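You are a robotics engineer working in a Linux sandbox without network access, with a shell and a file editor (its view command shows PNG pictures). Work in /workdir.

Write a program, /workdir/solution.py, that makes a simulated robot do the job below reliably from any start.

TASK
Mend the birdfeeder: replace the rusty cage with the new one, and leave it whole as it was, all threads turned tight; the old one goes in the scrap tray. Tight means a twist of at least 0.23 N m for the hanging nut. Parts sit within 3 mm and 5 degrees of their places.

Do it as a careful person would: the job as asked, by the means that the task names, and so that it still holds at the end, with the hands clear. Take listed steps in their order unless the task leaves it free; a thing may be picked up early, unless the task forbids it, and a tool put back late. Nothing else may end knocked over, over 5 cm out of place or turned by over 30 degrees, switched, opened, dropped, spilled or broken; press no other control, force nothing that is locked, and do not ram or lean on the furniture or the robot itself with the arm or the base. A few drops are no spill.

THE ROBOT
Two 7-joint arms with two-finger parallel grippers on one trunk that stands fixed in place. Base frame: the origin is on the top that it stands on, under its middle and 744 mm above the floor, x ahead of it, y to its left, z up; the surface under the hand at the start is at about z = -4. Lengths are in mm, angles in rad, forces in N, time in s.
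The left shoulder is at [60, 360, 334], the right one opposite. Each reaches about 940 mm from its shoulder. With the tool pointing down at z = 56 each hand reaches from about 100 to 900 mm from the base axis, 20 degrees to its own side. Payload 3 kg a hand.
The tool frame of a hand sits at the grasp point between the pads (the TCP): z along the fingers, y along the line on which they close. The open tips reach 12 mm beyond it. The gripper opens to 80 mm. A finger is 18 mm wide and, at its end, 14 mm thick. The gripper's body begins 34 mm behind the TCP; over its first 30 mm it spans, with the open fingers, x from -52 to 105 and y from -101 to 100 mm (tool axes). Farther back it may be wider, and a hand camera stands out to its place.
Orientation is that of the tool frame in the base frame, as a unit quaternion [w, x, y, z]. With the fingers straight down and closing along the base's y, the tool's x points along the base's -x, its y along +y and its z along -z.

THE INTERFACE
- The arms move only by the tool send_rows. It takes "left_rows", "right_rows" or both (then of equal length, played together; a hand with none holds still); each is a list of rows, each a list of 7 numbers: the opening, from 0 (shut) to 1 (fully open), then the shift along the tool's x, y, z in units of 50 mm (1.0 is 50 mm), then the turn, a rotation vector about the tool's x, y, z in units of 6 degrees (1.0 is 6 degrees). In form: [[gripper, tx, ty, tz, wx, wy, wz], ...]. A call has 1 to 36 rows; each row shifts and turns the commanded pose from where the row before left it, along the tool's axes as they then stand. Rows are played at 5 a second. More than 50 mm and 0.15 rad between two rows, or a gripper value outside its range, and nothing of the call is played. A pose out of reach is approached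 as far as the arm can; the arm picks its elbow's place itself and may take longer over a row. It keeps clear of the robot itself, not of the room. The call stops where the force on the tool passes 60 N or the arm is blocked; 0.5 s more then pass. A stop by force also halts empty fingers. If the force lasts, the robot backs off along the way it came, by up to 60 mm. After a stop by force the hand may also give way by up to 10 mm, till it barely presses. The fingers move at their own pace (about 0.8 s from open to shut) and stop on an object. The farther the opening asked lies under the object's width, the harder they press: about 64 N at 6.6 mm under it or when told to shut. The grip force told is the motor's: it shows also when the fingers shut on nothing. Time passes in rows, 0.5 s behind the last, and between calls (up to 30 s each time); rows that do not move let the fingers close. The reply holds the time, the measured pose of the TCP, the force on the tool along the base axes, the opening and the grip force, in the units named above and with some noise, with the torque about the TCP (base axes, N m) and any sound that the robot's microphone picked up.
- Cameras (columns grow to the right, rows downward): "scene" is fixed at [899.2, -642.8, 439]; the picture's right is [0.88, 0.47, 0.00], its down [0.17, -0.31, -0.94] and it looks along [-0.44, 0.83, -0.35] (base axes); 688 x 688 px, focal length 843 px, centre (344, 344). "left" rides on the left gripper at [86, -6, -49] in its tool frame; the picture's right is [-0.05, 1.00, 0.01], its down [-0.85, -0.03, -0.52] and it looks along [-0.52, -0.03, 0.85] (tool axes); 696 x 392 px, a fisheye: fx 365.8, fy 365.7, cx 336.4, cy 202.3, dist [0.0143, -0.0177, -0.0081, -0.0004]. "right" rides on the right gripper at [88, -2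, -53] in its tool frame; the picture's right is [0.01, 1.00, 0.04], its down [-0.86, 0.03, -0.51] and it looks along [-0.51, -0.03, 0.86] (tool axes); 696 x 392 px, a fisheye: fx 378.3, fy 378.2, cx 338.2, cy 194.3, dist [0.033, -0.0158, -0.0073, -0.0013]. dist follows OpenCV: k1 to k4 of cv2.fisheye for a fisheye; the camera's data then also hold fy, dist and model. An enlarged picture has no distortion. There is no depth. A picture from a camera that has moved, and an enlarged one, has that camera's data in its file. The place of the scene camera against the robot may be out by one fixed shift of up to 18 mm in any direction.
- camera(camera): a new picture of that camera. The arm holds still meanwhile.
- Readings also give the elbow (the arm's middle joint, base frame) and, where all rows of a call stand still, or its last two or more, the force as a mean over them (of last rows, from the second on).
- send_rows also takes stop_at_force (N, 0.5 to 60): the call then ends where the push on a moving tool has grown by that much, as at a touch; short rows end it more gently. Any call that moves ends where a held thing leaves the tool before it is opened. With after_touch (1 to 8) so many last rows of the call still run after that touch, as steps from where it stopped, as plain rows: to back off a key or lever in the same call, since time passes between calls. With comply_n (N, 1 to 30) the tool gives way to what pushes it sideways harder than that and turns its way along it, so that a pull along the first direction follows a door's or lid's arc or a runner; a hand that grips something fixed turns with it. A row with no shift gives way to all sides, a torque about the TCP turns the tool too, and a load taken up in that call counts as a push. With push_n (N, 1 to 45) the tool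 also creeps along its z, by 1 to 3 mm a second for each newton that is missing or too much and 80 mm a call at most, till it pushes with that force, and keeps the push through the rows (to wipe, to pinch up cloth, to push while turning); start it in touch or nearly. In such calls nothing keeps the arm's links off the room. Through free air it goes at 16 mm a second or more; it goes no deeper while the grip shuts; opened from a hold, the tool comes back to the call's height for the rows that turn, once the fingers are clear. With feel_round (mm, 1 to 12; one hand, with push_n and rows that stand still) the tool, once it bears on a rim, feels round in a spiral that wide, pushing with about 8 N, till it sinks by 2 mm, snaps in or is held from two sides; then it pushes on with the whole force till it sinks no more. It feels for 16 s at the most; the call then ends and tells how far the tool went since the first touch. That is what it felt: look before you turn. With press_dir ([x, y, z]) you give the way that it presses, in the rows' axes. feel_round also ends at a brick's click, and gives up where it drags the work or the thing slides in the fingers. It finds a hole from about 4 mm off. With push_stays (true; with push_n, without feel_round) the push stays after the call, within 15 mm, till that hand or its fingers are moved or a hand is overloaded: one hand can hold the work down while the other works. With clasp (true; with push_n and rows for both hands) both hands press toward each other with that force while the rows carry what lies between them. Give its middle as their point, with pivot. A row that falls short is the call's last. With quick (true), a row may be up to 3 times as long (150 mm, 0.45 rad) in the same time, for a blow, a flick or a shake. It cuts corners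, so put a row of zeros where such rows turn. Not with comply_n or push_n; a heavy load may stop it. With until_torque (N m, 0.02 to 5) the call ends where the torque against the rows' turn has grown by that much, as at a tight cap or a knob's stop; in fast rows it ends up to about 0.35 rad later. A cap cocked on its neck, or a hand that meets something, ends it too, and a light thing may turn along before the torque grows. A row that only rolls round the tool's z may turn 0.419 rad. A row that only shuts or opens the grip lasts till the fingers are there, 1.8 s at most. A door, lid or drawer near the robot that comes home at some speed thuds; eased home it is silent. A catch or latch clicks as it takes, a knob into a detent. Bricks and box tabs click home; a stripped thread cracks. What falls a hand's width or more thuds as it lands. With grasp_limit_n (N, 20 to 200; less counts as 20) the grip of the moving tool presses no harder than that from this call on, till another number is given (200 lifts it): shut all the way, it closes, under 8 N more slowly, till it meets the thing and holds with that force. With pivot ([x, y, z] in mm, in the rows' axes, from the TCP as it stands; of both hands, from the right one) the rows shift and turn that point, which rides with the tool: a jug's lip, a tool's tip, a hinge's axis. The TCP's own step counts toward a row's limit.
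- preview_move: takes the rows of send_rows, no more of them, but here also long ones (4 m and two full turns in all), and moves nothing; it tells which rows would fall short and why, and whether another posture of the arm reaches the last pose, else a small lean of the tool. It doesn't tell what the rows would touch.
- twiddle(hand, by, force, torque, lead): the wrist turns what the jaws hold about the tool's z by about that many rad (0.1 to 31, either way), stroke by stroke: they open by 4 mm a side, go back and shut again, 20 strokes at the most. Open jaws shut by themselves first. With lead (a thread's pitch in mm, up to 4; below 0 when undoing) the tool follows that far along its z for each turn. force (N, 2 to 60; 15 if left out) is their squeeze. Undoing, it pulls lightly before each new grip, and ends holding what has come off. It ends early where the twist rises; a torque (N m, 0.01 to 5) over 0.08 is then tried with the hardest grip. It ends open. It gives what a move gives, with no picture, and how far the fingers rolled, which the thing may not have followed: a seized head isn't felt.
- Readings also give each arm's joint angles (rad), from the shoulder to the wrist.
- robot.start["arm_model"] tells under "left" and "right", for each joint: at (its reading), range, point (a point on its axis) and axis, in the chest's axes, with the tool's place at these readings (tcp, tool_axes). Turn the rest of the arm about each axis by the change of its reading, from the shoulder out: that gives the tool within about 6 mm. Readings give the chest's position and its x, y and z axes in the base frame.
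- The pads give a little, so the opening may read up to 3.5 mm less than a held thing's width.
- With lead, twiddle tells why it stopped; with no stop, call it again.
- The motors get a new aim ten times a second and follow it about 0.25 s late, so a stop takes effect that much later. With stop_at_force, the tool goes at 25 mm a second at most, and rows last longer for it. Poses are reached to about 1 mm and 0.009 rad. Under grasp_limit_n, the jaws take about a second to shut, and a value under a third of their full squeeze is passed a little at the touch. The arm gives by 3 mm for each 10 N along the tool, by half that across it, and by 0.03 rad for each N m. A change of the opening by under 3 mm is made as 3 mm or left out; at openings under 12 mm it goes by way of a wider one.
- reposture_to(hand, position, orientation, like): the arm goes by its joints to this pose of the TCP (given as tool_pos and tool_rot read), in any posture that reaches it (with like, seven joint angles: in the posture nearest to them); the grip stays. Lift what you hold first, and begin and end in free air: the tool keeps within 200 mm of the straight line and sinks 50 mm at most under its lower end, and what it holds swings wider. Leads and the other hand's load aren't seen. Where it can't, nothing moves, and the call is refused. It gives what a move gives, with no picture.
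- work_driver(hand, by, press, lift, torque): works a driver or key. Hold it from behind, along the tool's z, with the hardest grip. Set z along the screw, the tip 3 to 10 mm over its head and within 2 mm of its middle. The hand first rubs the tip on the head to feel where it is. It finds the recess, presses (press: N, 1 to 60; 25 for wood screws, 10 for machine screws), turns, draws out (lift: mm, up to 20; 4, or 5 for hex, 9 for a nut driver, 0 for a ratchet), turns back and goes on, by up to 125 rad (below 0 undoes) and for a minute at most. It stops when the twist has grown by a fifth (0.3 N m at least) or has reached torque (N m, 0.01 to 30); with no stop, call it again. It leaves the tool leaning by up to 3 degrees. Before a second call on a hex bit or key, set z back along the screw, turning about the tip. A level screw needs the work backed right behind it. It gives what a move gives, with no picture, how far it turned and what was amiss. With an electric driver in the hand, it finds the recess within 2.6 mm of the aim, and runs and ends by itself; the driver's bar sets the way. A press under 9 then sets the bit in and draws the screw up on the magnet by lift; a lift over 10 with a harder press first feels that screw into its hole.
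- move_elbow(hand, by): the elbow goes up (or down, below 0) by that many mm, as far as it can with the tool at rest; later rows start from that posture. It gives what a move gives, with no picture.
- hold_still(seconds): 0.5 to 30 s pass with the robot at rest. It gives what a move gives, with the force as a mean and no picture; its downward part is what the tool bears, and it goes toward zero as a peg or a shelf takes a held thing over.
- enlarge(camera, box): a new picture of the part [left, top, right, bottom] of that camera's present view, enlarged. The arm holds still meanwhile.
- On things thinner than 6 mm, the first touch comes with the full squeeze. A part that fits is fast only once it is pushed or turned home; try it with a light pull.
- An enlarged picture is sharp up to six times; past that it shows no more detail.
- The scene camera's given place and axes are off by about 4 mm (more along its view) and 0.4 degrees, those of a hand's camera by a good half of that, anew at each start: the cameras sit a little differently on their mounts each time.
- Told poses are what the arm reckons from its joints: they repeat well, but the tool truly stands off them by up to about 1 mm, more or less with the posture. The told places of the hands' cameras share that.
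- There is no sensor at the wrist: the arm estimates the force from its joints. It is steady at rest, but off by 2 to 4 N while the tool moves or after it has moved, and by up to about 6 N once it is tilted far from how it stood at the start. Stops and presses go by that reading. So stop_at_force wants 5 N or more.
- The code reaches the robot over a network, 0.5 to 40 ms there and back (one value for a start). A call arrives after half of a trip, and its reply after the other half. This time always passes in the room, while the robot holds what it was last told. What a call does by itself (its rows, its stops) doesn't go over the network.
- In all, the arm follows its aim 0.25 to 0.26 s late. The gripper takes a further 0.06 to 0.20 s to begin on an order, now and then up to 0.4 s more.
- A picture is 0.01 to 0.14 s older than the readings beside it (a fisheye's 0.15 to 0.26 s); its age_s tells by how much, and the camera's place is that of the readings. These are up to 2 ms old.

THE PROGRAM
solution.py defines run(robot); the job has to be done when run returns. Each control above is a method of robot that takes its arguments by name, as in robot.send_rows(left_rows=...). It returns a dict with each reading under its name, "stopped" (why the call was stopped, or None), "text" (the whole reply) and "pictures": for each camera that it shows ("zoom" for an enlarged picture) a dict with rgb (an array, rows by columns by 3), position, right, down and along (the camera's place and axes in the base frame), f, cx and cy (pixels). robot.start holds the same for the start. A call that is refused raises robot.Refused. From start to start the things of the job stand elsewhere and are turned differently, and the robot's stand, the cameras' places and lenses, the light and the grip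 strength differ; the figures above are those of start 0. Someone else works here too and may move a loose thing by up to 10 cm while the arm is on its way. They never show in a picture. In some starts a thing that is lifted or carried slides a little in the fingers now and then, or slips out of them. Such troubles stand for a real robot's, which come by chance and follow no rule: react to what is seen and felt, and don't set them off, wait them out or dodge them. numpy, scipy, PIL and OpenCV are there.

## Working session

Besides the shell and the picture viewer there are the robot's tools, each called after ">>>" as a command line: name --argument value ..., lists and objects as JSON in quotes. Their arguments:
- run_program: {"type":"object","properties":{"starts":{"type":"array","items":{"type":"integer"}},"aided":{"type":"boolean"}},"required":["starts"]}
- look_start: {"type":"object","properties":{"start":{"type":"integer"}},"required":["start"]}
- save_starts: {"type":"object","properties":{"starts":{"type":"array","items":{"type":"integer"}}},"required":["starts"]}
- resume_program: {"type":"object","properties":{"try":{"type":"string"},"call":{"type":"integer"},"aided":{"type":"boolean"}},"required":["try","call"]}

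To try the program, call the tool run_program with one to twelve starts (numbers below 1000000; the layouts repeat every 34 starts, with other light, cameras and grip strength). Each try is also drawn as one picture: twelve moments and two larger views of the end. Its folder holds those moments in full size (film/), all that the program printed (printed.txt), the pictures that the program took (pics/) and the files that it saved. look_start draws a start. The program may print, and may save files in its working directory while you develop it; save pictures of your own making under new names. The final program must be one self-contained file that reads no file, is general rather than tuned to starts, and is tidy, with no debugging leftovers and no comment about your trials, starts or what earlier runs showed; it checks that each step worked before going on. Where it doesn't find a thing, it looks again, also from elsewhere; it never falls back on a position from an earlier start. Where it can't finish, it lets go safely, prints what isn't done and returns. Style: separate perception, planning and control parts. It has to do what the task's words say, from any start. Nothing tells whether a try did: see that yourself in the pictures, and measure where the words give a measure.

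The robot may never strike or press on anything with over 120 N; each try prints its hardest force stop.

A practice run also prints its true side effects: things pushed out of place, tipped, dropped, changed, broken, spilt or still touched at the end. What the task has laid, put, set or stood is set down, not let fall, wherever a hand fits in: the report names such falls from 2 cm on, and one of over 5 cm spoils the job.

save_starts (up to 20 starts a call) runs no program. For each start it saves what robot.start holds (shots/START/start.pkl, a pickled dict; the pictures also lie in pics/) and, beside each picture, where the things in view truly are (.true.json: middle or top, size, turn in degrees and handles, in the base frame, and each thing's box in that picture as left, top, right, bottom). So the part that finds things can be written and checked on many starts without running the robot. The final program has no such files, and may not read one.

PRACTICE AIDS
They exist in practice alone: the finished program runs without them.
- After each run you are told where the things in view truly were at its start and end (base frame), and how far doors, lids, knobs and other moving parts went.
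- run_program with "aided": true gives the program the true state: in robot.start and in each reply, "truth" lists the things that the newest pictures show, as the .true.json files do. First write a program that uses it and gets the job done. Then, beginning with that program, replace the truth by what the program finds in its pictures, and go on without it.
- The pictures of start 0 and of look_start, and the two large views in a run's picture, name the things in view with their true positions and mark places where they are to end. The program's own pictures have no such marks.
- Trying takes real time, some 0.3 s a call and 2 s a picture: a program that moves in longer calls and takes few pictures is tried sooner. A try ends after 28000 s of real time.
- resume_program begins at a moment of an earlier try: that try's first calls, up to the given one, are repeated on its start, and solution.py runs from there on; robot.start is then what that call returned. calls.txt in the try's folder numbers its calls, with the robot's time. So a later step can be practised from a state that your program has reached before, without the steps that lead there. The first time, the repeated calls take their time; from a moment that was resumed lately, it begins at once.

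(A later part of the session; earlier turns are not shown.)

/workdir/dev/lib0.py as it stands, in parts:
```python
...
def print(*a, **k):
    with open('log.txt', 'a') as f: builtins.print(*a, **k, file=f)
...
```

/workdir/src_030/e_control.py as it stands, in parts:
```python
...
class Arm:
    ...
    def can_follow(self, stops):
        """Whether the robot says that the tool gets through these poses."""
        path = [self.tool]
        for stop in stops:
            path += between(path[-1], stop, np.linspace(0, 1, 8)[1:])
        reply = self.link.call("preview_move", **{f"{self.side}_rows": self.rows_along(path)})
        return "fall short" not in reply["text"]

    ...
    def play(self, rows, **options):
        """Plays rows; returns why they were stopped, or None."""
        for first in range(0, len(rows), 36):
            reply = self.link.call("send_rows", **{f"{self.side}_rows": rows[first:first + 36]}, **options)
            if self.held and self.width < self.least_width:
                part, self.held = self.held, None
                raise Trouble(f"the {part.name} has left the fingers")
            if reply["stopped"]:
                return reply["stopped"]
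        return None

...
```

```bash
cd /workdir && cat src/f_job.py
```

```text
# ======================================================================================
# The job
# ======================================================================================

AS_FOUND = (BASE, OLD_CAGE, COLLAR, HOOD, NUT)
MENDED = (BASE, NEW_CAGE, COLLAR, HOOD, NUT)
TIGHT = 0.23
GOOD_FIT = 0.45     # quality that confirms a part where it is expected,
NEW_FIT = 0.5       # that finds it elsewhere,
SURE_FIT = 0.7      # and that ends the search
LEAST_TINT = {"green": 0.52, "brass": 0.4, "steel": 0.4, "rust": 0.2}
MOST_TRIES = 12     # for each step
OFFSETS = ((0, 0, 0), (2, 0, 0), (-2, 0, 0), (0, 2, 0), (0, -2, 0))      # of the tries at the rod's tip
LOOK_DOWN = tool_axes(np.pi, 0.58)
OVERVIEWS = [{"left": (540, 290, 410), "right": (540, -130, 410)},
             {"left": (640, 150, 400), "right": (600, -300, 400)},
             {"left": (600, 350, 400), "right": (450, -20, 400)}]
ASIDE = {"left": Pose(np.array([380.0, 355, 420]), tool_axes(np.radians(105))),      # edge-on to the other arm
         "right": Pose(np.array([420.0, -360, 420]), tool_axes(np.radians(255)))}


class Whereabouts(dict):
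    """The poses of the parts that have been found and are not in a hand."""

    def __missing__(self, part):
        raise Trouble(f"the {part.name} is not to be seen")


class Workbench:
    """What is known of the things on the board, and the looks that keep it up to date."""

    def __init__(self, robot):
        link = Link(robot)
        self.arms = {side: Arm(link, side) for side in ("left", "right")}
        self.scene, self.calibrated = SceneCamera(link), False
        self.stack = list(AS_FOUND)      # the parts that are together
        self.poses = Whereabouts()
        self.board = np.zeros(GRID.shape[:2], bool)
        self.ground = Ground(0.0, self.board, 0 * self.board)
        self.scale = self.floor = self.tray = None

    def hull(self, part):
        return self.poses[part].place(part.hull(self.scale))

    def known_points(self, without=()):
        points = [self.hull(part) for part in self.poses if part not in without]
        if self.tray is not None:
            points += [np.linspace(a, b, 14) for a, b in zip(np.linspace(*self.tray[:2], 14),
                                                             np.linspace(*self.tray[:1:-1], 14))]
        return np.vstack(points)

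    def planner(self, without=(), hooded=False):
        """Plans among all things but some; if `hooded`, as if the hood were on already."""
        reaches = {side: arm.reach for side, arm in self.arms.items()}
        planner = Planner(self.ground.plus(self.known_points(without)), reaches, self.scale, self.poses[BASE].p)
        return planner.plus(self.seat(HOOD) + HOOD.hull(self.scale)) if hooded else planner

    @property
    def rod_tip(self):
        return at_height(self.poses[BASE].p, self.floor + self.scale * BASE.height)

    @property
    def tray_middle(self):
        return at_height(self.tray.mean(0), self.floor + TRAY_FLOOR)

    def seat(self, part):
        return at_height(self.poses[BASE].p, self.floor + self.scale * part.seat)

    def goes_on_next(self, part):
        return any(order[:len(self.stack) + 1] == (*self.stack, part) for order in (AS_FOUND, MENDED))

    def on_rod(self, part, pose):
        return apart(pose.p, self.rod_tip) < part.section[0][0] + 5

    def in_tray(self, part, inset):
        middle = self.hull(part).mean(0)
        return cv2.pointPolygonTest(np.float32(self.tray[:, :2]), tuple(middle[:2]), True) > inset

    def grip_for(self, part, pose=None, side=None):
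        """The best grip on a part, where it is or in another pose. The nut goes on after all the others."""
        pose = pose or self.poses[part]
        if self.on_rod(part, pose):
            planner = self.planner([part, *self.stack])
        else:
            planner = self.planner(MENDED[1:], hooded=True) if part is NUT else self.planner([part])
        return planner.working_grip(part, pose, side)

    def is_astray(self, part, wanted):
        """Whether a part has tumbled, lies in the way, or can't be gripped when its turn comes."""
        pose = self.poses[part]
        if part in self.stack or (self.on_rod(part, pose) if part is wanted else part is OLD_CAGE):
            return False
        in_the_way = apart(pose.p, self.rod_tip) < BASE.radius or part is not OLD_CAGE and self.in_tray(part, 0)
        due = part is wanted or part is NUT and wanted not in (OLD_CAGE, *self.stack)
        return in_the_way or pose.lean > STANDING or due and not self.grip_for(part).free

    def note(self, part, pose):
        if pose.lean < STANDING:
            pose = upright(pose.p, pose.yaw)
        if part in self.stack:
            for other in self.stack:
                old = self.poses[other]
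                self.poses[other] = Pose(at_height(pose.p, old.p[2]), old.R)
        self.poses[part] = pose

    def note_feeder(self, point, scale):
        self.floor, self.scale = point[2], scale
        for part in self.stack:
            self.poses[part] = upright(point + scale * part.seat * UP)

    def cross(self, arm, goal):
        """Goes up and across, over everything, till it is at or above the goal; with a load, slowly."""
        points, pace = hand_points(arm.width), 20.0 if arm.held else 40.0
        if arm.held:
            points = np.vstack([points, arm.hold.place(arm.held.hull(self.scale))])
        ground = self.planner().ground if self.board.any() else self.ground
        for stops in ground.routes(arm.tool, goal, points):
            if arm.can_follow([*stops, goal]):
                arm.rise_to(stops[0].p[2], 0.7 * pace)
                for stop in stops[1:]:
                    arm.move(stop, pace)
                return
        arm.reach.misses.append(goal)
        if not arm.held:
            arm.unwind_to(ASIDE[arm.side])
        raise Trouble(f"the {arm.side} hand does not reach {goal.p.round()}")

    def travel(self, arm, goal):
        """Crosses and comes down; a load feels its way, in case something has been put there."""
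        self.cross(arm, goal)
        if arm.tool.p[2] > goal.p[2] + 1.5:
            if not arm.held:
                arm.move(goal, 20)
            elif arm.feel_to(goal, force=12):
                raise self.obstructed(arm)

    def obstructed(self, arm):
        """Marks the place under the held part as taken, and returns the trouble to report."""
        self.ground = self.ground.plus((arm.tool @ arm.hold).place(arm.held.hull(self.scale)))
        return Trouble(f"the {arm.held.name} met something above its place")

    def take_arm(self, side):
        """That arm, with the other one out of its way."""
        for other, arm in self.arms.items():
            if other != side and apart(arm.tool.p, ASIDE[other].p) > 10:
                self.travel(arm, ASIDE[other])
        return self.arms[side]

    def overview(self, places):
        for side, arm in sorted(self.arms.items(), key=lambda item: -apart(item[1].tool.p, ASIDE[item[0]].p)):
            self.travel(arm, Pose(np.array(places[side], float), LOOK_DOWN))
            arm.jaws(1.0)
        return [arm.picture() for arm in self.arms.values()]

    def survey(self):
        """Finds everything anew, from further places if need be."""
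        views, workplace = [], min((arm.tool.p for arm in self.arms.values()), key=lambda point: point[2])
        for index, places in enumerate(OVERVIEWS):
            views += self.overview(places)
            missing = self.find_fixtures(views)
            if not missing and (not self.calibrated or self.find_parts(views, workplace, 40 * 3 ** index)):
                return
        if missing:
            raise Trouble(f"the {missing} is not to be seen")

    def stands_at(self, views, shape, pose):
        fit = fit_part(views, shape, pose, self.scale, likely(3, 2, yaw=0.1))
        return fit.quality > GOOD_FIT and apart(fit.pose.p, pose.p) < 8

    def find_fixtures(self, views):
        """Notes where feeder, tray and board are; returns the name of one that the views don't show."""
        for view in views:
            view.leave_out([])
        shapes = (FEEDER, BASE.among(self.stack))
        if BASE not in self.poses:
            fit = find_standing(views, shapes[:1], np.linspace(0.88, 1.12, 7), 0.0)
            if fit is None or fit.quality < GOOD_FIT:
                return FEEDER.name
            self.note_feeder(fit.pose.p, fit.scale)
        elif not any(self.stands_at(views, shape, self.poses[BASE]) for shape in shapes):
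            fit = find_standing(views, shapes, [self.scale], self.floor)
            if fit is None or fit.quality < GOOD_FIT:
                return FEEDER.name
            self.note(BASE, fit.pose)
        tray = find_tray(views, self.floor)
        if tray is None:
            return "scrap tray"
        bare = bare_board(views, self.floor, self.poses[BASE].p, self.board)
        if not bare.any():
            return "board"
        self.tray, self.board = tray, self.board | bare
        things = Ground(self.floor, bare, 0 * bare).plus(self.known_points()).heights > 0
        self.ground = Ground(self.floor, bare, find_stand(self.board, bare | things))
        return None

    def find_parts(self, views, workplace, beyond):
        """Notes where the loose parts are, up to that far beyond the board; tells whether all were found."""
        loose = [part for part in (NEW_CAGE, OLD_CAGE, HOOD, COLLAR, NUT) if part not in self.stack]
        for part in loose:
            if part in self.poses and not self.stands_at(self.masked(views, part), part, self.poses[part]):
                del self.poses[part]
        region = (CELL * ndimage.distance_transform_edt(~self.board) < beyond) & (self.ground.heights < 2 * beyond)
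        for part in loose:
            if part not in self.poses:
                places = likely_places(self.masked(views, part), part, self.scale, self.floor, region)
                self.find(part, places[:3] + [at_height(workplace, self.floor)])
        return all(part in self.poses for part in loose)

    def masked(self, views, part):
        """The views without the other parts, which might hide this one or be taken for it."""
        others = [other for other in self.poses if other is not part and (other is not BASE or part is HOOD)]
        for view in views:
            view.leave_out(map(self.hull, others))
        return views

    def inspect(self, part, place):
        """Two close-ups, from above, of a place where the part may be; none if no hand gets there."""
        for arm in sorted(self.arms.values(), key=lambda arm: apart(arm.reach.shoulder, place)):
            if tools := viewing_poses(arm.reach, arm.mount, place, self.rod_tip):
                self.take_arm(arm.side)
                for tool in tools:
                    self.cross(arm, tool)
                    yield arm.close_up(place + part.hull(self.scale), 15 + part.height / 2)
                return

    def close_fits(self, part, places):
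        """Fits of a part on the rod, which it may have slid down, and then at these places."""
        if self.goes_on_next(part):
            views, seated = list(self.inspect(part, self.seat(part))), upright(self.seat(part) + 2 * UP)
            yield fit_part(views, part.among(self.stack), seated, self.scale, likely(3, 3, 0.06, 0.8))
        for place in places:
            views = self.masked(list(self.inspect(part, place)), part)
            if views and (fit := find_tumbled(views, part, self.scale, place)):
                yield fit

    def find(self, part, places):
        """Notes a part where it shows best."""
        least = NEW_FIT
        for fit in self.close_fits(part, places):
            if fit.quality > least and fit.tint > LEAST_TINT[part.colour]:
                least = fit.quality
                self.note(part, fit.pose)
            if least > SURE_FIT:
                break
        coming_off = OLD_CAGE in (*self.stack, part) and self.goes_on_next(part)
        if coming_off and part in self.poses and self.on_rod(part, self.poses[part]):
            self.stack.append(part)

    def look_at(self, arm, part, spread):
        """The pose of a part from a close-up of where it should be."""
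        shape = part.among(self.stack) if part in self.stack else part
        fit = fit_part([arm.close_up(self.hull(part), 12)], shape, self.poses[part], self.scale, spread)
        if fit.quality < GOOD_FIT:
            self.forget(part)
            raise Trouble(f"the {part.name} is not where it should be")
        return fit.pose

    def forget(self, part):
        if part not in self.stack:
            del self.poses[part]

    def measure(self, arm, part, spread):
        """Looks at a part and notes its place."""
        pose = self.look_at(arm, part, spread)
        self.note(part, pose)
        return pose

    def sight(self, arm, part, axes, turn=0.8):
        """Goes over a part with open fingers and measures its pose. The nut may have turned by `turn`."""
        pose, clear = self.poses[part], self.hull(part)[:, 2].max() + 25 + 40 * np.hypot(*axes[:2, 2])
        self.travel(arm, Pose(at_height(pose.along(self.scale * part.hold), clear), axes))
        spread = likely(5, 3, 0.12, 0.12) if pose.lean > STANDING else likely(5, 3, yaw=turn if part.ring else 0)
        return self.measure(arm, part, spread)

    def measure_rod_tip(self, arm):
        """Notes where the rod stands out of the hood, which has some play round it."""
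        self.measure(arm, HOOD, likely(5, 2))
        view = arm.close_up(self.rod_tip[None], 15)
        fit = fit_part([view], ROD.among(self.stack), upright(self.seat(BASE)), self.scale, likely(1.5))
        if fit.quality < 0.3:
            raise Trouble("the rod's tip does not show")
        self.poses[BASE] = fit.pose

    def hood_lift(self, arm, most):
        """How far the hood is seen to have come up from its seat, if by that much at most."""
        view, halfway = arm.close_up(self.hull(HOOD), 12), self.poses[HOOD].moved(most / 2 * UP)
        fit = fit_part([view], HOOD.among(self.stack), halfway, self.scale, likely(2, 0.6 * most, 0.02))
        return fit.pose.p[2] - self.seat(HOOD)[2] if fit.quality > GOOD_FIT else 0.0

    def side_view(self, arm, points):
        """The scene camera's close-up of points just over the hood, or None if it can't see the hood."""
        hood = self.poses[HOOD]
        view = self.scene.close_up(self.hull(HOOD), 40, arm)
        sideways = np.vstack([12 * view.pose.R[:, :2], np.zeros((3, 2))])
        fit = fit_part([view], HOOD.among(self.stack), hood, self.scale, sideways)
        if fit.quality < GOOD_FIT:
            return None
        self.scene.offset = self.scene.offset + hood.p - fit.pose.p
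        return self.scene.close_up(points, 10, arm)

    def calibrate_right_camera(self):
        """Measures the parts' size and how that camera sits, by looking at the feeder from all sides."""
        arm = self.take_arm("right")
< truncated lines 305-359 >
...ol.R, turn=0.3)
        tool = Pose(pose.p, swing(grip.pose.R[:, 2], pose.R[:, 2])) @ grip.tool.moved(-grip.pose.p)
        arm.move(Pose(at_height(tool.p, arm.tool.p[2]), tool.R))
        if arm.feel_to(tool) and arm.tool.p[2] > tool.p[2] + 2:
            bench.forget(part)
            raise Trouble(f"the hand met something on its way to the {part.name}")
        if apart(bench.look_at(arm, part, likely(2, 0.2, yaw=0.05)).p, pose.p) > 3:
            raise Trouble(f"the {part.name} has been moved")
        arm.jaws(0.0)
        if abs(arm.width - grip.width) > 5:
            bench.forget(part)
            raise Trouble(f"the fingers did not close on the {part.name}")
        arm.take(part, bench.poses.pop(part))
        if part in bench.stack:
            bench.stack.remove(part)
        if self.is_threaded(arm):
            raise Trouble("the hanging nut is on its thread")
        return arm

    def is_threaded(self, arm):
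        """Lifts the held part a little. If it is the nut and the feeder comes along, leaves both as they were."""
        bench = self.bench
        arm.rise_to(arm.tool.p[2] + 12, 2.5)
        if arm.held is not NUT or HOOD not in bench.stack or apart(arm.tool.p, bench.rod_tip) > 15:
            return False
        nut, rest = arm.tool @ arm.hold, bench.seat(NUT) + self.thread_length * UP
        lift = bench.hood_lift(arm, nut.p[2] - rest[2])
        if lift < 3:
            return False
        arm.feel_to(arm.tool.moved(-(lift + 2) * UP), 1.0, 6)
        bench.poses[NUT] = upright(rest, nut.yaw)
        bench.stack.append(NUT)
        self.nut_undone = False
        arm.release()
        return True

    def check_hold(self, arm, from_side):
        """Measures how the part sits in the fingers; tells whether it could."""
        part, scale, guess = arm.held, self.bench.scale, arm.tool @ arm.hold
        points = guess.place(part.hull(scale))
        views = [arm.close_up(points, 10), self.bench.side_view(arm, points) if from_side else None]
        fits = [fit_part([view for view in views if view], part, guess, scale, likely_in_grip(arm.tool, slide, swivel))
                for slide, swivel in ((1.5, 0.03), (6, 0.03), (6, 0.15))]
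        fit = next(fit for fit in fits if fit.quality > max(other.quality for other in fits) - 0.04)
        if fit.quality > GOOD_FIT:
            arm.hold = arm.tool.inverse() @ fit.pose
        return fit.quality > GOOD_FIT

    def lower(self, arm, axes, point, entry):
        """Lowers the held part from the entry height till it bears; returns how far above the point."""
        onto_rod = apart(point, self.bench.rod_tip) < 10
        self.bench.travel(arm, placing_pose(axes, arm.hold, at_height(point, entry + 15)))
        if not self.check_hold(arm, onto_rod and arm.held is NUT) and onto_rod:
            raise Trouble(f"the {arm.held.name} does not show well in the fingers")
        goal = placing_pose(arm.tool.R, arm.hold, point)
        arm.move(goal.moved(UP * (entry - point[2] + 10)), 10)
        if not arm.feel_to(goal.moved(UP * (entry - point[2] - 6)), 1.5, 6) and entry > point[2] + 20:
            arm.feel_to(goal.moved(12 * UP), 4, 8)
        for _ in range(2):
            if arm.tool.p[2] > goal.p[2] + 0.7:
                arm.feel_to(goal.moved(-6 * UP), 1.0, 6)
        return arm.tool.p[2] - goal.p[2]

    def let_go(self, arm):
        """Opens the fingers, rises and returns the pose that the part has settled in."""
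        part, pose = arm.held, arm.tool @ arm.hold
        self.bench.poses[part] = upright(pose.p, pose.yaw)
        arm.release()
        return self.bench.measure(arm, part, likely(2, 2, 0.03, 0.1))

    def set_down(self, arm, spot):
        if self.lower(arm, spot.tool.R, spot.pose.p, spot.pose.p[2]) > 6:
            raise self.bench.obstructed(arm)
        self.let_go(arm)

    def put_aside(self, arm):
        """Sets the held part on the board, as upright as the hand can turn it."""
        self.check_hold(arm, False)
        if self.is_threaded(arm):
            return
        if goal := self.bench.planner(hooded=arm.held is NUT).setting_down(arm.held, arm.side, arm.hold):
            self.bench.travel(arm, goal.moved(30 * UP))
        arm.feel_to(Pose(at_height(arm.tool.p, self.bench.floor), arm.tool.R), 1.5, 6)
        arm.release()

    def free_hands(self):
        """After a step has gone wrong: puts aside what is still held, and opens the fingers."""
        for arm in self.bench.arms.values():
            if arm.held:
                self.put_aside(arm)
            elif arm.opening == 0:
                arm.release()

    # The steps

    def retrieve(self, part):
        """Carries a stray part to a free place, if a hand gets round it; tells whether one did."""
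        grip = self.bench.planner([part]).rescue_grip(part, self.bench.poses[part])
        if grip:
            self.put_aside(self.pick(part, grip))
        return bool(grip)

    def draw_out(self, part):
        """Drags a hemmed-in part into the open, if shut fingers get onto it; tells whether they did."""
        stroke = self.bench.planner([part]).drawing_out(part, self.bench.poses[part])
        if stroke:
            side, tool, shift = stroke
            arm = self.bench.take_arm(side)
            arm.jaws(0.0)
            self.bench.travel(arm, tool.moved(12 * UP))
            self.bench.forget(part)
            arm.feel_to(tool.moved(-8 * UP), 1.0, 5)
            bearing = arm.tool.moved(-2.5 * UP)
            arm.play(arm.rows_along([arm.tool, *between(bearing, bearing.moved(shift), np.linspace(0, 1, 20))]),
                     stop_at_force=30)
            arm.release()
        return bool(stroke)

    def park(self, part):
        """Takes the top part off the feeder and stands it on the board."""
        bench = self.bench
        spot = bench.planner().plus(bench.tray_middle + OLD_CAGE.hull(bench.scale)).parking(bench.stack[:1:-1])
        if spot is None:
            raise Trouble(f"there is no room for the {part.name}")
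        self.set_down(self.pick(part, bench.grip_for(part, side=spot.side)), spot)

    def scrap(self, part):
        """Stands the part in the middle of the scrap tray."""
        bench = self.bench
        self.set_down(self.pick(part, bench.grip_for(part)), bench.grip_for(part, upright(bench.tray_middle)))
        self.scrapped = True

    def put_over_rod(self, arm, axes, seat):
        """Lowers the held part over the rod to its seat; if it catches, tries a little to each side."""
        entry = self.bench.rod_tip[2] - self.bench.scale * arm.held.section[0][1]
        for offset in OFFSETS:
            short = self.lower(arm, axes, seat + offset, entry)
            if short < -4:
                raise Trouble(f"the {arm.held.name} has missed the rod")
            if short < 2.5:
                return
        raise Trouble(f"the {arm.held.name} does not go down to its seat")

    def leave_on_rod(self, arm, seat):
        part, pose = arm.held, self.let_go(arm)
        if abs(pose.p[2] - seat[2]) > 3 or pose.lean > 0.09:
            raise Trouble(f"the {part.name} does not sit right")
        self.bench.stack.append(part)

    def fit_on(self, part):
        """Puts the next part on the rod."""
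        bench = self.bench
        grip = bench.grip_for(part)
        axes = bench.grip_for(part, upright(bench.seat(part)), grip.side).tool.R
        if not bench.on_rod(part, grip.pose):
            bench.sight(bench.take_arm(grip.side), BASE, axes)
        arm = self.pick(part, grip)
        self.put_over_rod(arm, axes, bench.seat(part))
        self.leave_on_rod(arm, bench.seat(part))

    def start_nut(self, part):
        """Sets the nut on the rod's tip, gives it its first half turn and tries it with a pull."""
        bench = self.bench
        arm = self.pick(part, bench.grip_for(part))
        axes = tool_axes(threading_azimuth(np.array(bench.scene.optics["position"]), bench.rod_tip))
        for offset in OFFSETS:
            bench.travel(arm, placing_pose(axes, arm.hold, bench.rod_tip + 25 * UP))
            bench.measure_rod_tip(arm)
            if abs(self.lower(arm, axes, bench.seat(NUT) + self.thread_length * UP + offset, bench.rod_tip[2])) < 3:
                with arm.pressing(8):
                    arm.play(arm.roll_rows(np.pi, 0.3), push_n=8)
            if self.is_threaded(arm):
                return
        raise Trouble("the hanging nut does not take the thread")

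    def grip_eye(self, azimuth):
        """Grips the nut's eye with the wrist near that azimuth; returns the nut's height over its seat."""
        bench = self.bench
        arm = bench.take_arm("right")
        arm.jaws(0.55)
        expected = stroke_azimuth(bench.poses[NUT], azimuth)
        if apart(arm.tool.p, bench.poses[NUT].p) < 10:
            arm.rise_to(bench.poses[NUT].p[2] + bench.scale * NUT.height + 25, 20)
            arm.play(arm.roll_rows(arm.tool.azimuth - expected))
        nut = bench.sight(arm, NUT, tool_axes(expected))
        grip = Pose(nut.along(bench.scale * NUT_SHOULDER + FINGER_TIP + 1), tool_axes(stroke_azimuth(nut, azimuth)))
        if arm.feel_to(grip) and arm.tool.p[2] > grip.p[2] + 3:
            raise Trouble("the hand met something on its way to the nut's eye")
        arm.jaws(0.0)
        if not 2 < arm.width < 9:
            raise Trouble("the fingers did not close on the nut's eye")
        return nut.p[2] - bench.seat(NUT)[2]

    def release_eye(self, arm):
        arm.jaws(0.55)
        self.bench.poses[NUT] = upright(self.bench.poses[NUT].p, arm.tool.azimuth)

    def undo_nut(self, _):
        """Half a turn at a time, till the nut rises no more. Bearing down keeps the feeder from turning."""
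        arm, gaps = self.bench.arms["right"], []
        while len(gaps) < 4 or gaps[-1] < 3 * THREAD_PITCH or gaps[-1] - gaps[-4] > 0.7 * THREAD_PITCH:
            if len(gaps) > 24 or len(gaps) > 6 and gaps[-1] - gaps[-7] < THREAD_PITCH:
                raise Trouble("the hanging nut does not come up its thread")
            gaps.append(self.grip_eye(STROKE_SPAN[0] + 0.9))
            force = 45 if gaps[-1] < 1.2 else 10
            with arm.pressing(force):
                arm.play(arm.roll_rows(arm.tool.azimuth - STROKE_SPAN[1], 0.2 if force > 10 else 0.4), push_n=force)
            self.release_eye(arm)
        self.thread_length, self.nut_undone = np.mean(gaps[-2:]), True

    def tighten_nut(self, _):
        """Half a turn at a time; near the seat in small steps, till the wrist feels that it is tight."""
        arm, gaps, torques = self.bench.arms["right"], [], []
        while len(gaps) < 26:
            gaps.append(self.grip_eye(STROKE_SPAN[1] - 0.9))
            stalled = len(gaps) > 3 and gaps[-4] - gaps[-1] < 0.7 * THREAD_PITCH
            if gaps[-1] > 1.7 and not stalled:
                with arm.pressing(10):
                    arm.play(arm.roll_rows(arm.tool.azimuth - STROKE_SPAN[0]), push_n=10)
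            else:
                with arm.pressing(45):
                    while arm.tool.azimuth > STROKE_SPAN[0] and not is_tight(torques):
                        arm.play(arm.roll_rows(0.12), push_n=45)
                        torques.append(arm.read("wrist_torque")[2])
            self.release_eye(arm)
            if is_tight(torques):
                self.nut_tight = True
                arm.rise_to(arm.tool.p[2] + 45, 10)
                return
        raise Trouble("the hanging nut does not get tight")

    def steps_left(self):
        """What is still to be done, in its order: the words for each step, its method and its part."""
        stack, steps = self.bench.stack, []
        if OLD_CAGE in stack:
            if NUT in stack and not self.nut_undone:
                steps.append(("undo the {}", self.undo_nut, NUT))
            steps += [("take the {} off", self.park, part) for part in stack[:1:-1]]
        if not self.scrapped:
            steps.append(("put the {} in the scrap tray", self.scrap, OLD_CAGE))
        steps += [("put the {} on", self.start_nut if part is NUT else self.fit_on, part)
                  for part in MENDED[1 if OLD_CAGE in stack else len(stack):]]
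        if not self.nut_tight:
            steps.append(("tighten the {}", self.tighten_nut, NUT))
        return steps

    def tidy_up(self, wanted):
        """Does one thing about parts that have gone astray; tells whether it did.

        One that no hand gets round may wait till the feeder is apart, which leaves more room.
        """
        bench = self.bench
        strays = [part for part in bench.poses if bench.is_astray(part, wanted)]
        if any(map(self.retrieve, strays)) or OLD_CAGE not in bench.stack and any(map(self.draw_out, strays)):
            return True
        if wanted not in strays:
            return False
        if bench.stack[-1] is not HOOD:
            bench.forget(wanted)
            raise Trouble(f"no hand gets at the {wanted.name}")
        self.park(HOOD)      # its brim keeps the hands off the part
        return True

    def advance(self):
        """Looks the work over and does the next thing; tells whether there was anything left to do."""
        bench = self.bench
        self.free_hands()
        bench.survey()
        if OLD_CAGE in bench.poses and not bench.in_tray(OLD_CAGE, 15):
            self.scrapped = False
        if not self.steps_left():
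            return False
        _, step, part = self.steps_left()[0]
        if not bench.calibrated:
            bench.calibrate_cameras()
        elif not self.tidy_up(part):
            step(part)
        return True

    def withdraw(self):
        """Empties the hands and takes them out of the way."""
        self.free_hands()
        for side in self.bench.arms:
            self.bench.take_arm(side)


def is_tight(torques):
    """Whether the wrist's noisy readings show a twist well over what the nut needs.

    The first readings, from the freely running nut, give their zero. A weaker twist, at which
    the whole feeder turns along, has to show in more readings.
    """
    zero = np.clip(np.mean(torques[:20]), -0.15, 0.15) if len(torques) >= 20 else 0.1
    return any(len(torques) >= count and np.median(torques[-count:]) - zero > TIGHT + margin
               for count, margin in ((3, 0.3), (9, 0.17), (25, 0.06)))


def run(robot):
    """Works step by step; a step that goes wrong is tried again after a new look at everything."""
    job, tries = Job(robot), Counter()
    while tries[len(job.steps_left())] < MOST_TRIES:
        tries[len(job.steps_left())] += 1
        try:
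            if not job.advance():
                print("The feeder is mended.")
                return
        except Trouble as trouble:
            print(f"Trouble: {trouble}.")
    try:
        job.withdraw()
    except Trouble as trouble:
        print(f"Trouble: {trouble}.")
    undone = [words.format(part.name) for words, _, part in job.steps_left()]
    print("Not done:", "; ".join(undone) or "the last look over the work")
```

```bash
cd /workdir && sh dev/mk.sh dev/harness.py && cat src/e_control.py && awk '$2>540 && $2<660' runs/030_start23/calls.txt | tr '\n' ';' | sed 's/send_rows/S/g; s/preview_move/P/g; s/ s / /g' | cut -c1-2500
```

```text
1955 solution.py

# ======================================================================================
# Control: arms, grippers and cameras
# ======================================================================================

SAG = 0.13      # mm per N by which a pushing tool drifts away from its shoulder


class Link:
    """Passes calls to the robot and keeps the newest readings."""

    def __init__(self, robot):
        self.robot, self.readings = robot, dict(robot.start)

    def call(self, name, **arguments):
        try:
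            reply = getattr(self.robot, name)(**arguments)
        except self.robot.Refused as refusal:
            raise Trouble(f"the robot refused {name}: {refusal}") from refusal
        self.readings.update(reply)
        return reply


class Arm:
    def __init__(self, link, side):
        self.link, self.side = link, side
        start = link.robot.start
        self.reach = Reach(np.add(start["chest position"], start["arm_model"][side]["point"][0]))
        self.first_posture = self.read("joint angles").tolist()
        self.optics = start["pictures"][side]
        self.mount = self.tool.inverse() @ Lens(self.optics).pose
        self.camera_offset = np.zeros(3)
        self.opening = 1.0
        self.held = None      # the part in the fingers
        self.hold = None      # its pose in tool axes
        self.least_width = 0.0

    def read(self, name):
        return np.array(self.link.readings[f"{self.side}_{name}"], float)

    @property
    def tool(self):
        return Pose(self.read("tool_pos"), Rotation.from_quat(np.roll(self.read("tool_rot"), -1)).as_matrix())

    @property
    def width(self):
        return float(self.read("grip_width"))

    @property
    def lens(self):
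        return Lens(self.optics, self.tool @ self.mount.moved(self.camera_offset))

    def row(self, shift=(0, 0, 0), turn=(0, 0, 0)):
        return [float(v) for v in (self.opening, *np.divide(shift, 50), *np.degrees(turn) / 6)]

    def rows_along(self, path):
        steps = [a.inverse() @ b for a, b in zip(path, path[1:])]
        return [self.row(step.p, rotation_vector(step.R)) for step in steps]

    def rows_to(self, goal, step):
        start = self.tool
        path = between(start, goal, np.linspace(0, 1, 9))
        turn = 8 * max(np.linalg.norm(rotation_vector(a.R.T @ b.R)) for a, b in zip(path, path[1:]))
        count = int(max(np.linalg.norm(goal.p - start.p) / step, turn / 0.14)) + 1
        return self.rows_along(between(start, goal, np.linspace(0, 1, count + 1)))

    def can_follow(self, stops):
        """Whether the robot says that the tool gets through these poses."""
        path = [self.tool]
        for stop in stops:
            path += between(path[-1], stop, np.linspace(0, 1, 8)[1:])
        reply = self.link.call("preview_move", **{f"{self.side}_rows": self.rows_along(path)})
        return "fall short" not in reply["text"]

    def roll_rows(self, angle, step=0.4):
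        count = int(abs(angle) / step) + 1
        return [self.row(turn=UP * angle / count)] * count

    def play(self, rows, **options):
        """Plays rows; returns why they were stopped, or None."""
        for first in range(0, len(rows), 36):
            reply = self.link.call("send_rows", **{f"{self.side}_rows": rows[first:first + 36]}, **options)
            if self.held and self.width < self.least_width:
                part, self.held = self.held, None
                raise Trouble(f"the {part.name} has left the fingers")
            if reply["stopped"]:
                return reply["stopped"]
        return None

    def move(self, goal, step=40.0):
        """A straight move through free air; an arm that lags behind is sent the rest of the way."""
        for _ in range(2):
            if stopped := self.play(self.rows_to(goal, step)):
                self.play([self.row()] * 4)
                break
            if np.linalg.norm(self.tool.p - goal.p) < 5:
                return
        raise Trouble(f"the {self.side} hand did not get to {goal.p.round()}: {stopped or 'it fell short'}")

    def feel_to(self, goal, step=5.0, force=10.0):
        """A slow move that ends at a touch; tells whether there was one."""
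        stopped = self.play(self.rows_to(goal, step), stop_at_force=force)
        if stopped and self.held:
            self.play([self.row()] * 2)
        return bool(stopped)

    def rise_to(self, height, step=40.0):
        if height > self.tool.p[2] + 2:
            self.move(Pose(at_height(self.tool.p, height), self.tool.R), step)

    def unwind_to(self, goal):
        """Rises and goes to the goal by its joints, in a posture like the one it began in."""
        self.play(self.rows_to(Pose(at_height(self.tool.p, goal.p[2]), self.tool.R), 30))
        if self.tool.p[2] > goal.p[2] - 50:
            self.link.call("reposture_to", hand=self.side, position=goal.p.tolist(), like=self.first_posture,
                           orientation=np.roll(Rotation.from_matrix(goal.R).as_quat(), 1).tolist())

    def jaws(self, opening):
        if opening != self.opening:
            self.opening, self.held = opening, None
            self.play([self.row()] * 2)

    def take(self, part, pose):
        """Notes that the fingers hold a part. The nut is still held if it slips down to its eye."""
        self.held, self.hold = part, self.tool.inverse() @ pose
        self.least_width = min(2.5 if part.ring else 12, self.width - 6)

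    def release(self):
        """Opens the fingers a little and rises clear of what they held; from under it, they draw back first."""
        self.jaws(min(1.0, (self.width + 24) / 80))
        if abs(self.tool.R[2, 1]) > 0.5:
            self.move(Pose(self.tool.along(-70), self.tool.R), 5)
        self.rise_to(self.tool.p[2] + 55, 15)

    @contextmanager
    def pressing(self, force):
        """Bears down on what is gripped without dragging it sideways, and eases off afterwards."""
        shift = -SAG * force * unit(at_height(self.tool.p - self.reach.shoulder, 0))
        count = 1 + int(force / 20)
        try:
            self.play([self.row(shift @ self.tool.R / count)] * count + [self.row()] * count, push_n=force)
            yield
        finally:
            self.play([self.row(-shift @ self.tool.R / count)] * count + [self.row()] * (count + 3), push_n=1)

    def view(self, reply):
        return View(next(iter(reply["pictures"].values())), self.tool.R @ self.camera_offset, (self.tool, self.width))

    def picture(self):
        self.play([self.row()])
        return self.view(self.link.call("camera", camera=self.side))

    def close_up(self, points, margin):
        """An enlarged picture of the points and a margin (mm) round them."""
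        self.play([self.row()])
        return self.view(self.link.call("enlarge", camera=self.side, box=self.lens.box_round(points, margin)))


class SceneCamera:
    """The fixed camera. Its place is known only roughly, so it is aligned on a part before use."""

    def __init__(self, link):
        self.link, self.optics, self.offset = link, link.robot.start["pictures"]["scene"], np.zeros(3)

    def close_up(self, points, margin, arm):
        box = Lens(self.optics).box_round(points - self.offset, margin)
        reply = self.link.call("enlarge", camera="scene", box=box)
        return View(reply["pictures"]["zoom"], self.offset, (arm.tool, arm.width))
434 540.9 P;435 543.7 S;436 543.7 P;437 545.8 S;438 546.5 S;439 546.6 enlarge;440 546.9 P;441 548.4 S;442 549.7 S;443 550.5 S;444 550.5 enlarge;445 551.4 S;446 554.1 S;447 554.8 S;448 554.9 enlarge;449 556.4 S;450 557.9 S;451 557.9 P;452 561.1 S;453 562.4 S;454 563.8 S;455 563.8 P;456 565.9 S;457 567.5 S;458 567.5 P;459 570.3 S;460 571.1 S;461 571.1 camera;462 571.8 S;463 571.9 camera;464 575.6 P;465 578.4 S;466 578.5 P;467 580.6 S;468 581.3 S;469 581.4 enlarge;470 581.4 P;471 582.8 S;472 583.5 S;473 583.5 enlarge;474 583.9 P;475 586.4 S;476 587.9 S;477 587.9 enlarge;478 587.9 P;479 589.3 S;480 590.0 S;481 590.0 enlarge;482 596.5 P;483 598.4 S;484 599.1 S;485 599.1 enlarge;486 599.5 P;487 600.8 S;488 602.5 S;489 603.2 S;490 603.3 enlarge;491 604.2 S;492 606.7 S;493 607.4 S;494 607.5 enlarge;495 609.0 S;496 610.5 S;497 610.5 P;498 613.7 S;499 615.8 S;500 616.5 S;501 617.2 S;502 617.3 enlarge;503 618.3 S;504 621.1 S;505 623.8 S;506 627.7 S;507 628.6 S;508 630.0 S;509 631.3 S;510 632.0 S;511 632.0 enlarge;512 632.3 P;513 634.6 S;514 634.6 P;515 637.6 S;516 638.3 S;517 638.3 camera;518 639.1 S;519 639.1 camera;520 640.9 P;521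 643.6 S;522 643.6 P;523 645.8 S;524 646.5 S;525 646.5 enlarge;526 648.1 S;527 648.1 P;528 649.9 S;529 651.2 S;530 651.9 S;531 652.0 enlarge;532 652.9 S;533 655.8 S;534 656.6 S;535 656.6 enlarge;536 658.5 S;
```

>>> run_program --starts '[23]' --aided true

```text
start 23: the program ran to its end; ended at 997 s after 803 calls; force stops 0; side effects: none; picture: runs/031_start23/film.png
truly, at the start (base frame, mm): feeder base middle [489.0, 39.0, 92.0], turned 93.0 degrees; new cage middle [494.0, 244.0, 63.0], turned -42.0 degrees; green hood middle [489.0, 39.0, 145.0], turned 93.0 degrees; hanging nut middle [489.0, 39.0, 190.0], turned -100.0 degrees; rusty cage middle [489.0, 39.0, 68.0], turned 93.0 degrees; feeder scrap top [484.0, -200.0, 12.0], turned -83.0 degrees; bird feeder leaflet middle [293.0, 181.0, 140.0], turned 96.0 degrees; cork project board middle [456.0, 78.0, 4.0], turned 96.0 degrees; scrap tray middle [484.0, -200.0, 24.0], turned -83.0 degrees
truly, at the end (base frame, mm): feeder base middle [490.0, 41.0, 92.0], turned 86.0 degrees; new cage middle [491.0, 40.0, 68.0], turned -50.0 degrees; green hood middle [490.0, 41.0, 145.0], turned 86.0 degrees; hanging nut middle [490.0, 41.0, 189.0], turned -45.0 degrees; rusty cage middle [484.0, -200.0, 67.0], turned 95.0 degrees; feeder scrap top [484.0, -199.0, 12.0], turned -83.0 degrees; scrap tray middle [484.0, -199.0, 24.0], turned -83.0 degrees; bird feeder leaflet middle [293.0, 181.0, 140.0], turned 96.0 degrees
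Trouble: the hanging nut has left the fingers.
The feeder is mended.
```

```bash
cd /workdir && python3 - <<'P'
L=[l.split() for l in open('runs/030_start23/calls.txt')]
t=[0]+[float(l[1]) for l in L]
def show(a,b):
    print(' '.join(f"{i}:{L[i-1][3][0]}{t[i]-t[i-1]:.1f}" if L[i-1][3][0]!='s' else f"{t[i]-t[i-1]:.1f}" for i in range(a,b+1)))
show(55,130); print(); show(540,802)
P
grep -n "push_n': 45" runs/031_start23/moves.txt | cut -c1-170 | awk 'NR<=8 || NR%6==0'
```

```text
2.8 0.7 57:c0.0 0.8 59:c0.0 60:p6.7 2.7 62:p0.1 1.5 0.7 65:e0.1 66:p0.0 1.4 0.7 69:e0.0 70:p10.2 3.4 1.3 73:p0.0 3.1 0.7 0.8 77:e0.0 2.4 1.3 1.0 1.4 1.6 1.3 0.9 2.2 86:p0.0 0.7 0.8 89:e0.0 2.4 1.3 0.9 2.7 1.5 1.4 0.9 2.1 98:p0.1 0.7 0.7 101:e0.1 2.4 1.3 0.9 2.7 1.5 1.4 0.9 2.1 110:p0.1 0.7 0.7 113:e0.1 2.4 1.3 0.9 2.7 1.5 1.4 0.9 2.1 122:p0.1 0.9 0.7 125:e0.0 2.4 1.3 1.0 2.7 1.5

2.5 1.4 0.7 543:e0.0 1.2 2.7 1.8 3.7 1.0 1.1 1.3 0.8 552:e0.0 553:p0.2 2.2 1.1 556:p0.0 2.8 0.7 559:c0.0 0.8 561:c0.0 562:p1.4 2.9 1.4 565:p0.0 3.3 1.2 0.7 569:e0.0 1.0 2.7 0.7 573:e0.1 1.5 1.5 576:p0.1 3.1 2.3 0.8 580:e0.0 1.0 582:e0.0 583:p0.1 0.8 0.9 0.7 587:e0.1 588:e0.0 589:e0.3 1.6 2.9 0.9 0.9 2.8 1.5 1.5 0.8 598:e0.0 3.7 0.9 1.3 1.4 603:p0.0 0.7 2.1 1.1 607:p0.0 2.9 0.7 610:c0.1 0.7 612:c0.1 613:p0.9 2.8 1.3 616:p0.0 4.8 0.7 0.7 620:e0.1 2.3 1.4 0.9 2.7 1.6 1.5 0.9 2.2 629:p0.0 0.7 0.8 632:e0.0 2.4 1.5 0.9 2.7 1.6 1.3 0.9 2.1 641:p0.1 0.7 0.7 644:e0.1 2.3 1.6 0.9 2.7 1.5 1.3 1.0 2.1 653:p0.0 0.8 0.7 656:e0.0 2.4 1.3 1.0 2.7 1.5 1.3 1.0 2.1 665:p0.0 0.8 0.7 668:e0.0 2.4 1.7 0.9 2.8 1.6 1.3 0.9 2.2 677:p0.0 0.7 0.8 680:e0.0 2.4 1.4 0.9 2.7 1.5 1.4 0.9 2.1 689:p0.1 0.7 0.7 692:e0.1 2.3 1.4 0.9 2.7 1.5 1.3 1.0 2.1 701:p0.0 0.8 0.7 704:e0.0 2.4 1.5 0.9 2.7 1.6 1.3 0.9 2.2 713:p0.0 0.7 0.8 716:e0.0 2.4 1.5 0.9 2.7 1.6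 1.3 0.9 2.2 725:p0.0 0.7 0.7 728:e0.1 2.3 1.6 0.9 2.7 1.5 1.4 0.9 2.2 737:p0.0 0.7 0.7 740:e0.1 2.3 1.4 1.7 0.7 0.8 0.7 0.7 0.8 0.7 0.7 0.8 0.7 0.7 0.8 0.9 0.7 0.7 0.8 0.7 0.7 0.8 0.7 0.7 0.7 0.8 0.7 0.7 0.8 0.7 0.7 2.4 1.3 0.9 2.2 775:p0.0 0.7 0.8 778:e0.0 2.3 1.4 1.7 0.7 0.8 0.9 0.7 0.8 0.7 0.7 0.8 0.7 2.3 1.3 1.6 794:p0.0 3.2 1.3 797:p0.0 2.7 0.8 800:c0.0 0.7 802:c0.1
537:750 945.9 right 6 {'push_n': 45} [490.6, 40.5, 197.8] [-2.2, -1.7, 45.4] [-0.38, 0.19, 0.18] 4.6 31.4 None
538:751 946.6 right 1 {'push_n': 45} [490.3, 40.7, 197.6] [-2.0, -0.7, 46.2] [-0.28, 0.1, -0.05] 4.6 30.8 None
539:752 947.4 right 1 {'push_n': 45} [490.3, 40.7, 197.4] [-0.9, 0.4, 45.2] [-0.25, 0.26, -0.04] 4.5 31.1 None
540:753 948.1 right 1 {'push_n': 45} [490.3, 40.6, 197.2] [-1.4, 1.2, 45.7] [-0.56, 0.25, 0.05] 4.5 31.2 None
541:754 948.8 right 1 {'push_n': 45} [490.3, 40.6, 197.1] [-0.9, -0.7, 43.6] [-0.39, 0.25, 0.12] 4.5 31.4 None
542:755 949.6 right 1 {'push_n': 45} [490.5, 40.6, 197.1] [0.2, -0.4, 46.0] [-0.04, 0.5, 0.05] 4.5 30.9 None
543:756 950.3 right 1 {'push_n': 45} [490.5, 40.6, 197.1] [-0.8, 1.1, 42.0] [-0.2, 0.21, 0.07] 4.5 30.9 None
544:757 951.0 right 1 {'push_n': 45} [490.5, 40.6, 197.0] [-0.5, -0.9, 42.8] [-0.3, 0.55, -0.11] 4.5 31.2 None
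548:761 953.9 right 1 {'push_n': 45} [490.4, 40.6, 196.7] [-2.8, -0.9, 46.2] [-0.09, 0.18, -0.11] 4.4 30.8 None
554:767 958.5 right 1 {'push_n': 45} [490.5, 40.3, 196.1] [-2.1, -0.4, 45.6] [-0.22, 0.16, 0.03] 4.4 31.0 None
560:773 963.0 right 1 {'push_n': 45} [490.5, 40.5, 195.8] [-1.1, -1.1, 44.4] [-0.11, 0.24, 0.17] 4.4 31.0 None
574:789 980.8 right 1 {'push_n': 45} [490.8, 39.8, 196.0] [0.4, 0.5, 41.3] [-0.34, 0.17, 0.34] 4.7 30.5 None
```

```bash
cd /workdir && cat > solution.py <<'P'
def run(robot):
    print(robot.start.get("stopped"))
    print([l for l in robot.start["text"].split("\n") if not l.startswith(("chest", "left_joint", "right_joint", "left_elbow", "right_elbow"))])
P
```

```text
(no output)
```

>>> resume_program --try "030_start23" --call 452 --aided true

```text
start 23: the program ran to its end; ended at 561 s after 0 calls; force stops 0; side effects: none; picture: runs/032_start23/film.png
truly, at the start (base frame, mm): feeder base middle [489.0, 39.0, 92.0], turned 93.0 degrees; new cage middle [494.0, 244.0, 63.0], turned -42.0 degrees; green hood middle [489.0, 39.0, 145.0], turned 93.0 degrees; hanging nut middle [489.0, 39.0, 190.0], turned -100.0 degrees; rusty cage middle [489.0, 39.0, 68.0], turned 93.0 degrees; feeder scrap top [484.0, -200.0, 12.0], turned -83.0 degrees; bird feeder leaflet middle [293.0, 181.0, 140.0], turned 96.0 degrees; cork project board middle [456.0, 78.0, 4.0], turned 96.0 degrees; scrap tray middle [484.0, -200.0, 24.0], turned -83.0 degrees
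truly, at the end (base frame, mm): feeder base middle [484.0, 48.0, 92.0], turned 97.0 degrees; new cage middle [484.0, 48.0, 68.0], turned -42.0 degrees; green collar middle [628.0, 48.0, 19.0], turned 118.0 degrees; green hood middle [622.0, 192.0, 30.0], turned 96.0 degrees; hanging nut middle [583.0, -61.0, 30.0], turned 100.0 degrees; rusty cage middle [483.0, -198.0, 67.0], turned 99.0 degrees; feeder scrap top [484.0, -199.0, 12.0], turned -83.0 degrees; cork project board middle [456.0, 78.0, 4.0], turned 96.0 degrees; scrap tray middle [484.0, -199.0, 24.0], turned -83.0 degrees; bird feeder leaflet middle [293.0, 181.0, 140.0], turned 96.0 degrees
stopped in row 13 (left hand): the held thing left the tool; the commanded pose is now the measured one
['time: 561.1', 'left_tool_pos: [630.8, 49.4, 208.0]', 'left_tool_rot: [-0.373, -0.161, 0.911, -0.067]', 'left_wrist_force: [-0.7, -2.0, 0.7]', 'left_wrist_torque: [0.3, -0.05, -0.3]', 'left_grip_width: 0.0', 'left_grip_force: 23.8', 'right_tool_pos: [419.4, -359.2, 420.3]', 'right_tool_rot: [0.002, -0.609, 0.793, -0.002]', 'right_wrist_force: [0.7, -0.1, 1.0]', 'right_wrist_torque: [-0.03, 0.23, 0.17]', 'right_grip_width: 78.5', 'right_grip_force: 0.1', "left joints allow a turn about the tool's z of: [4.712, -1.396]", 'heard: thud', 'stopped in row 13 (left hand): the held thing left the tool; the commanded pose is now the measured one']
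```

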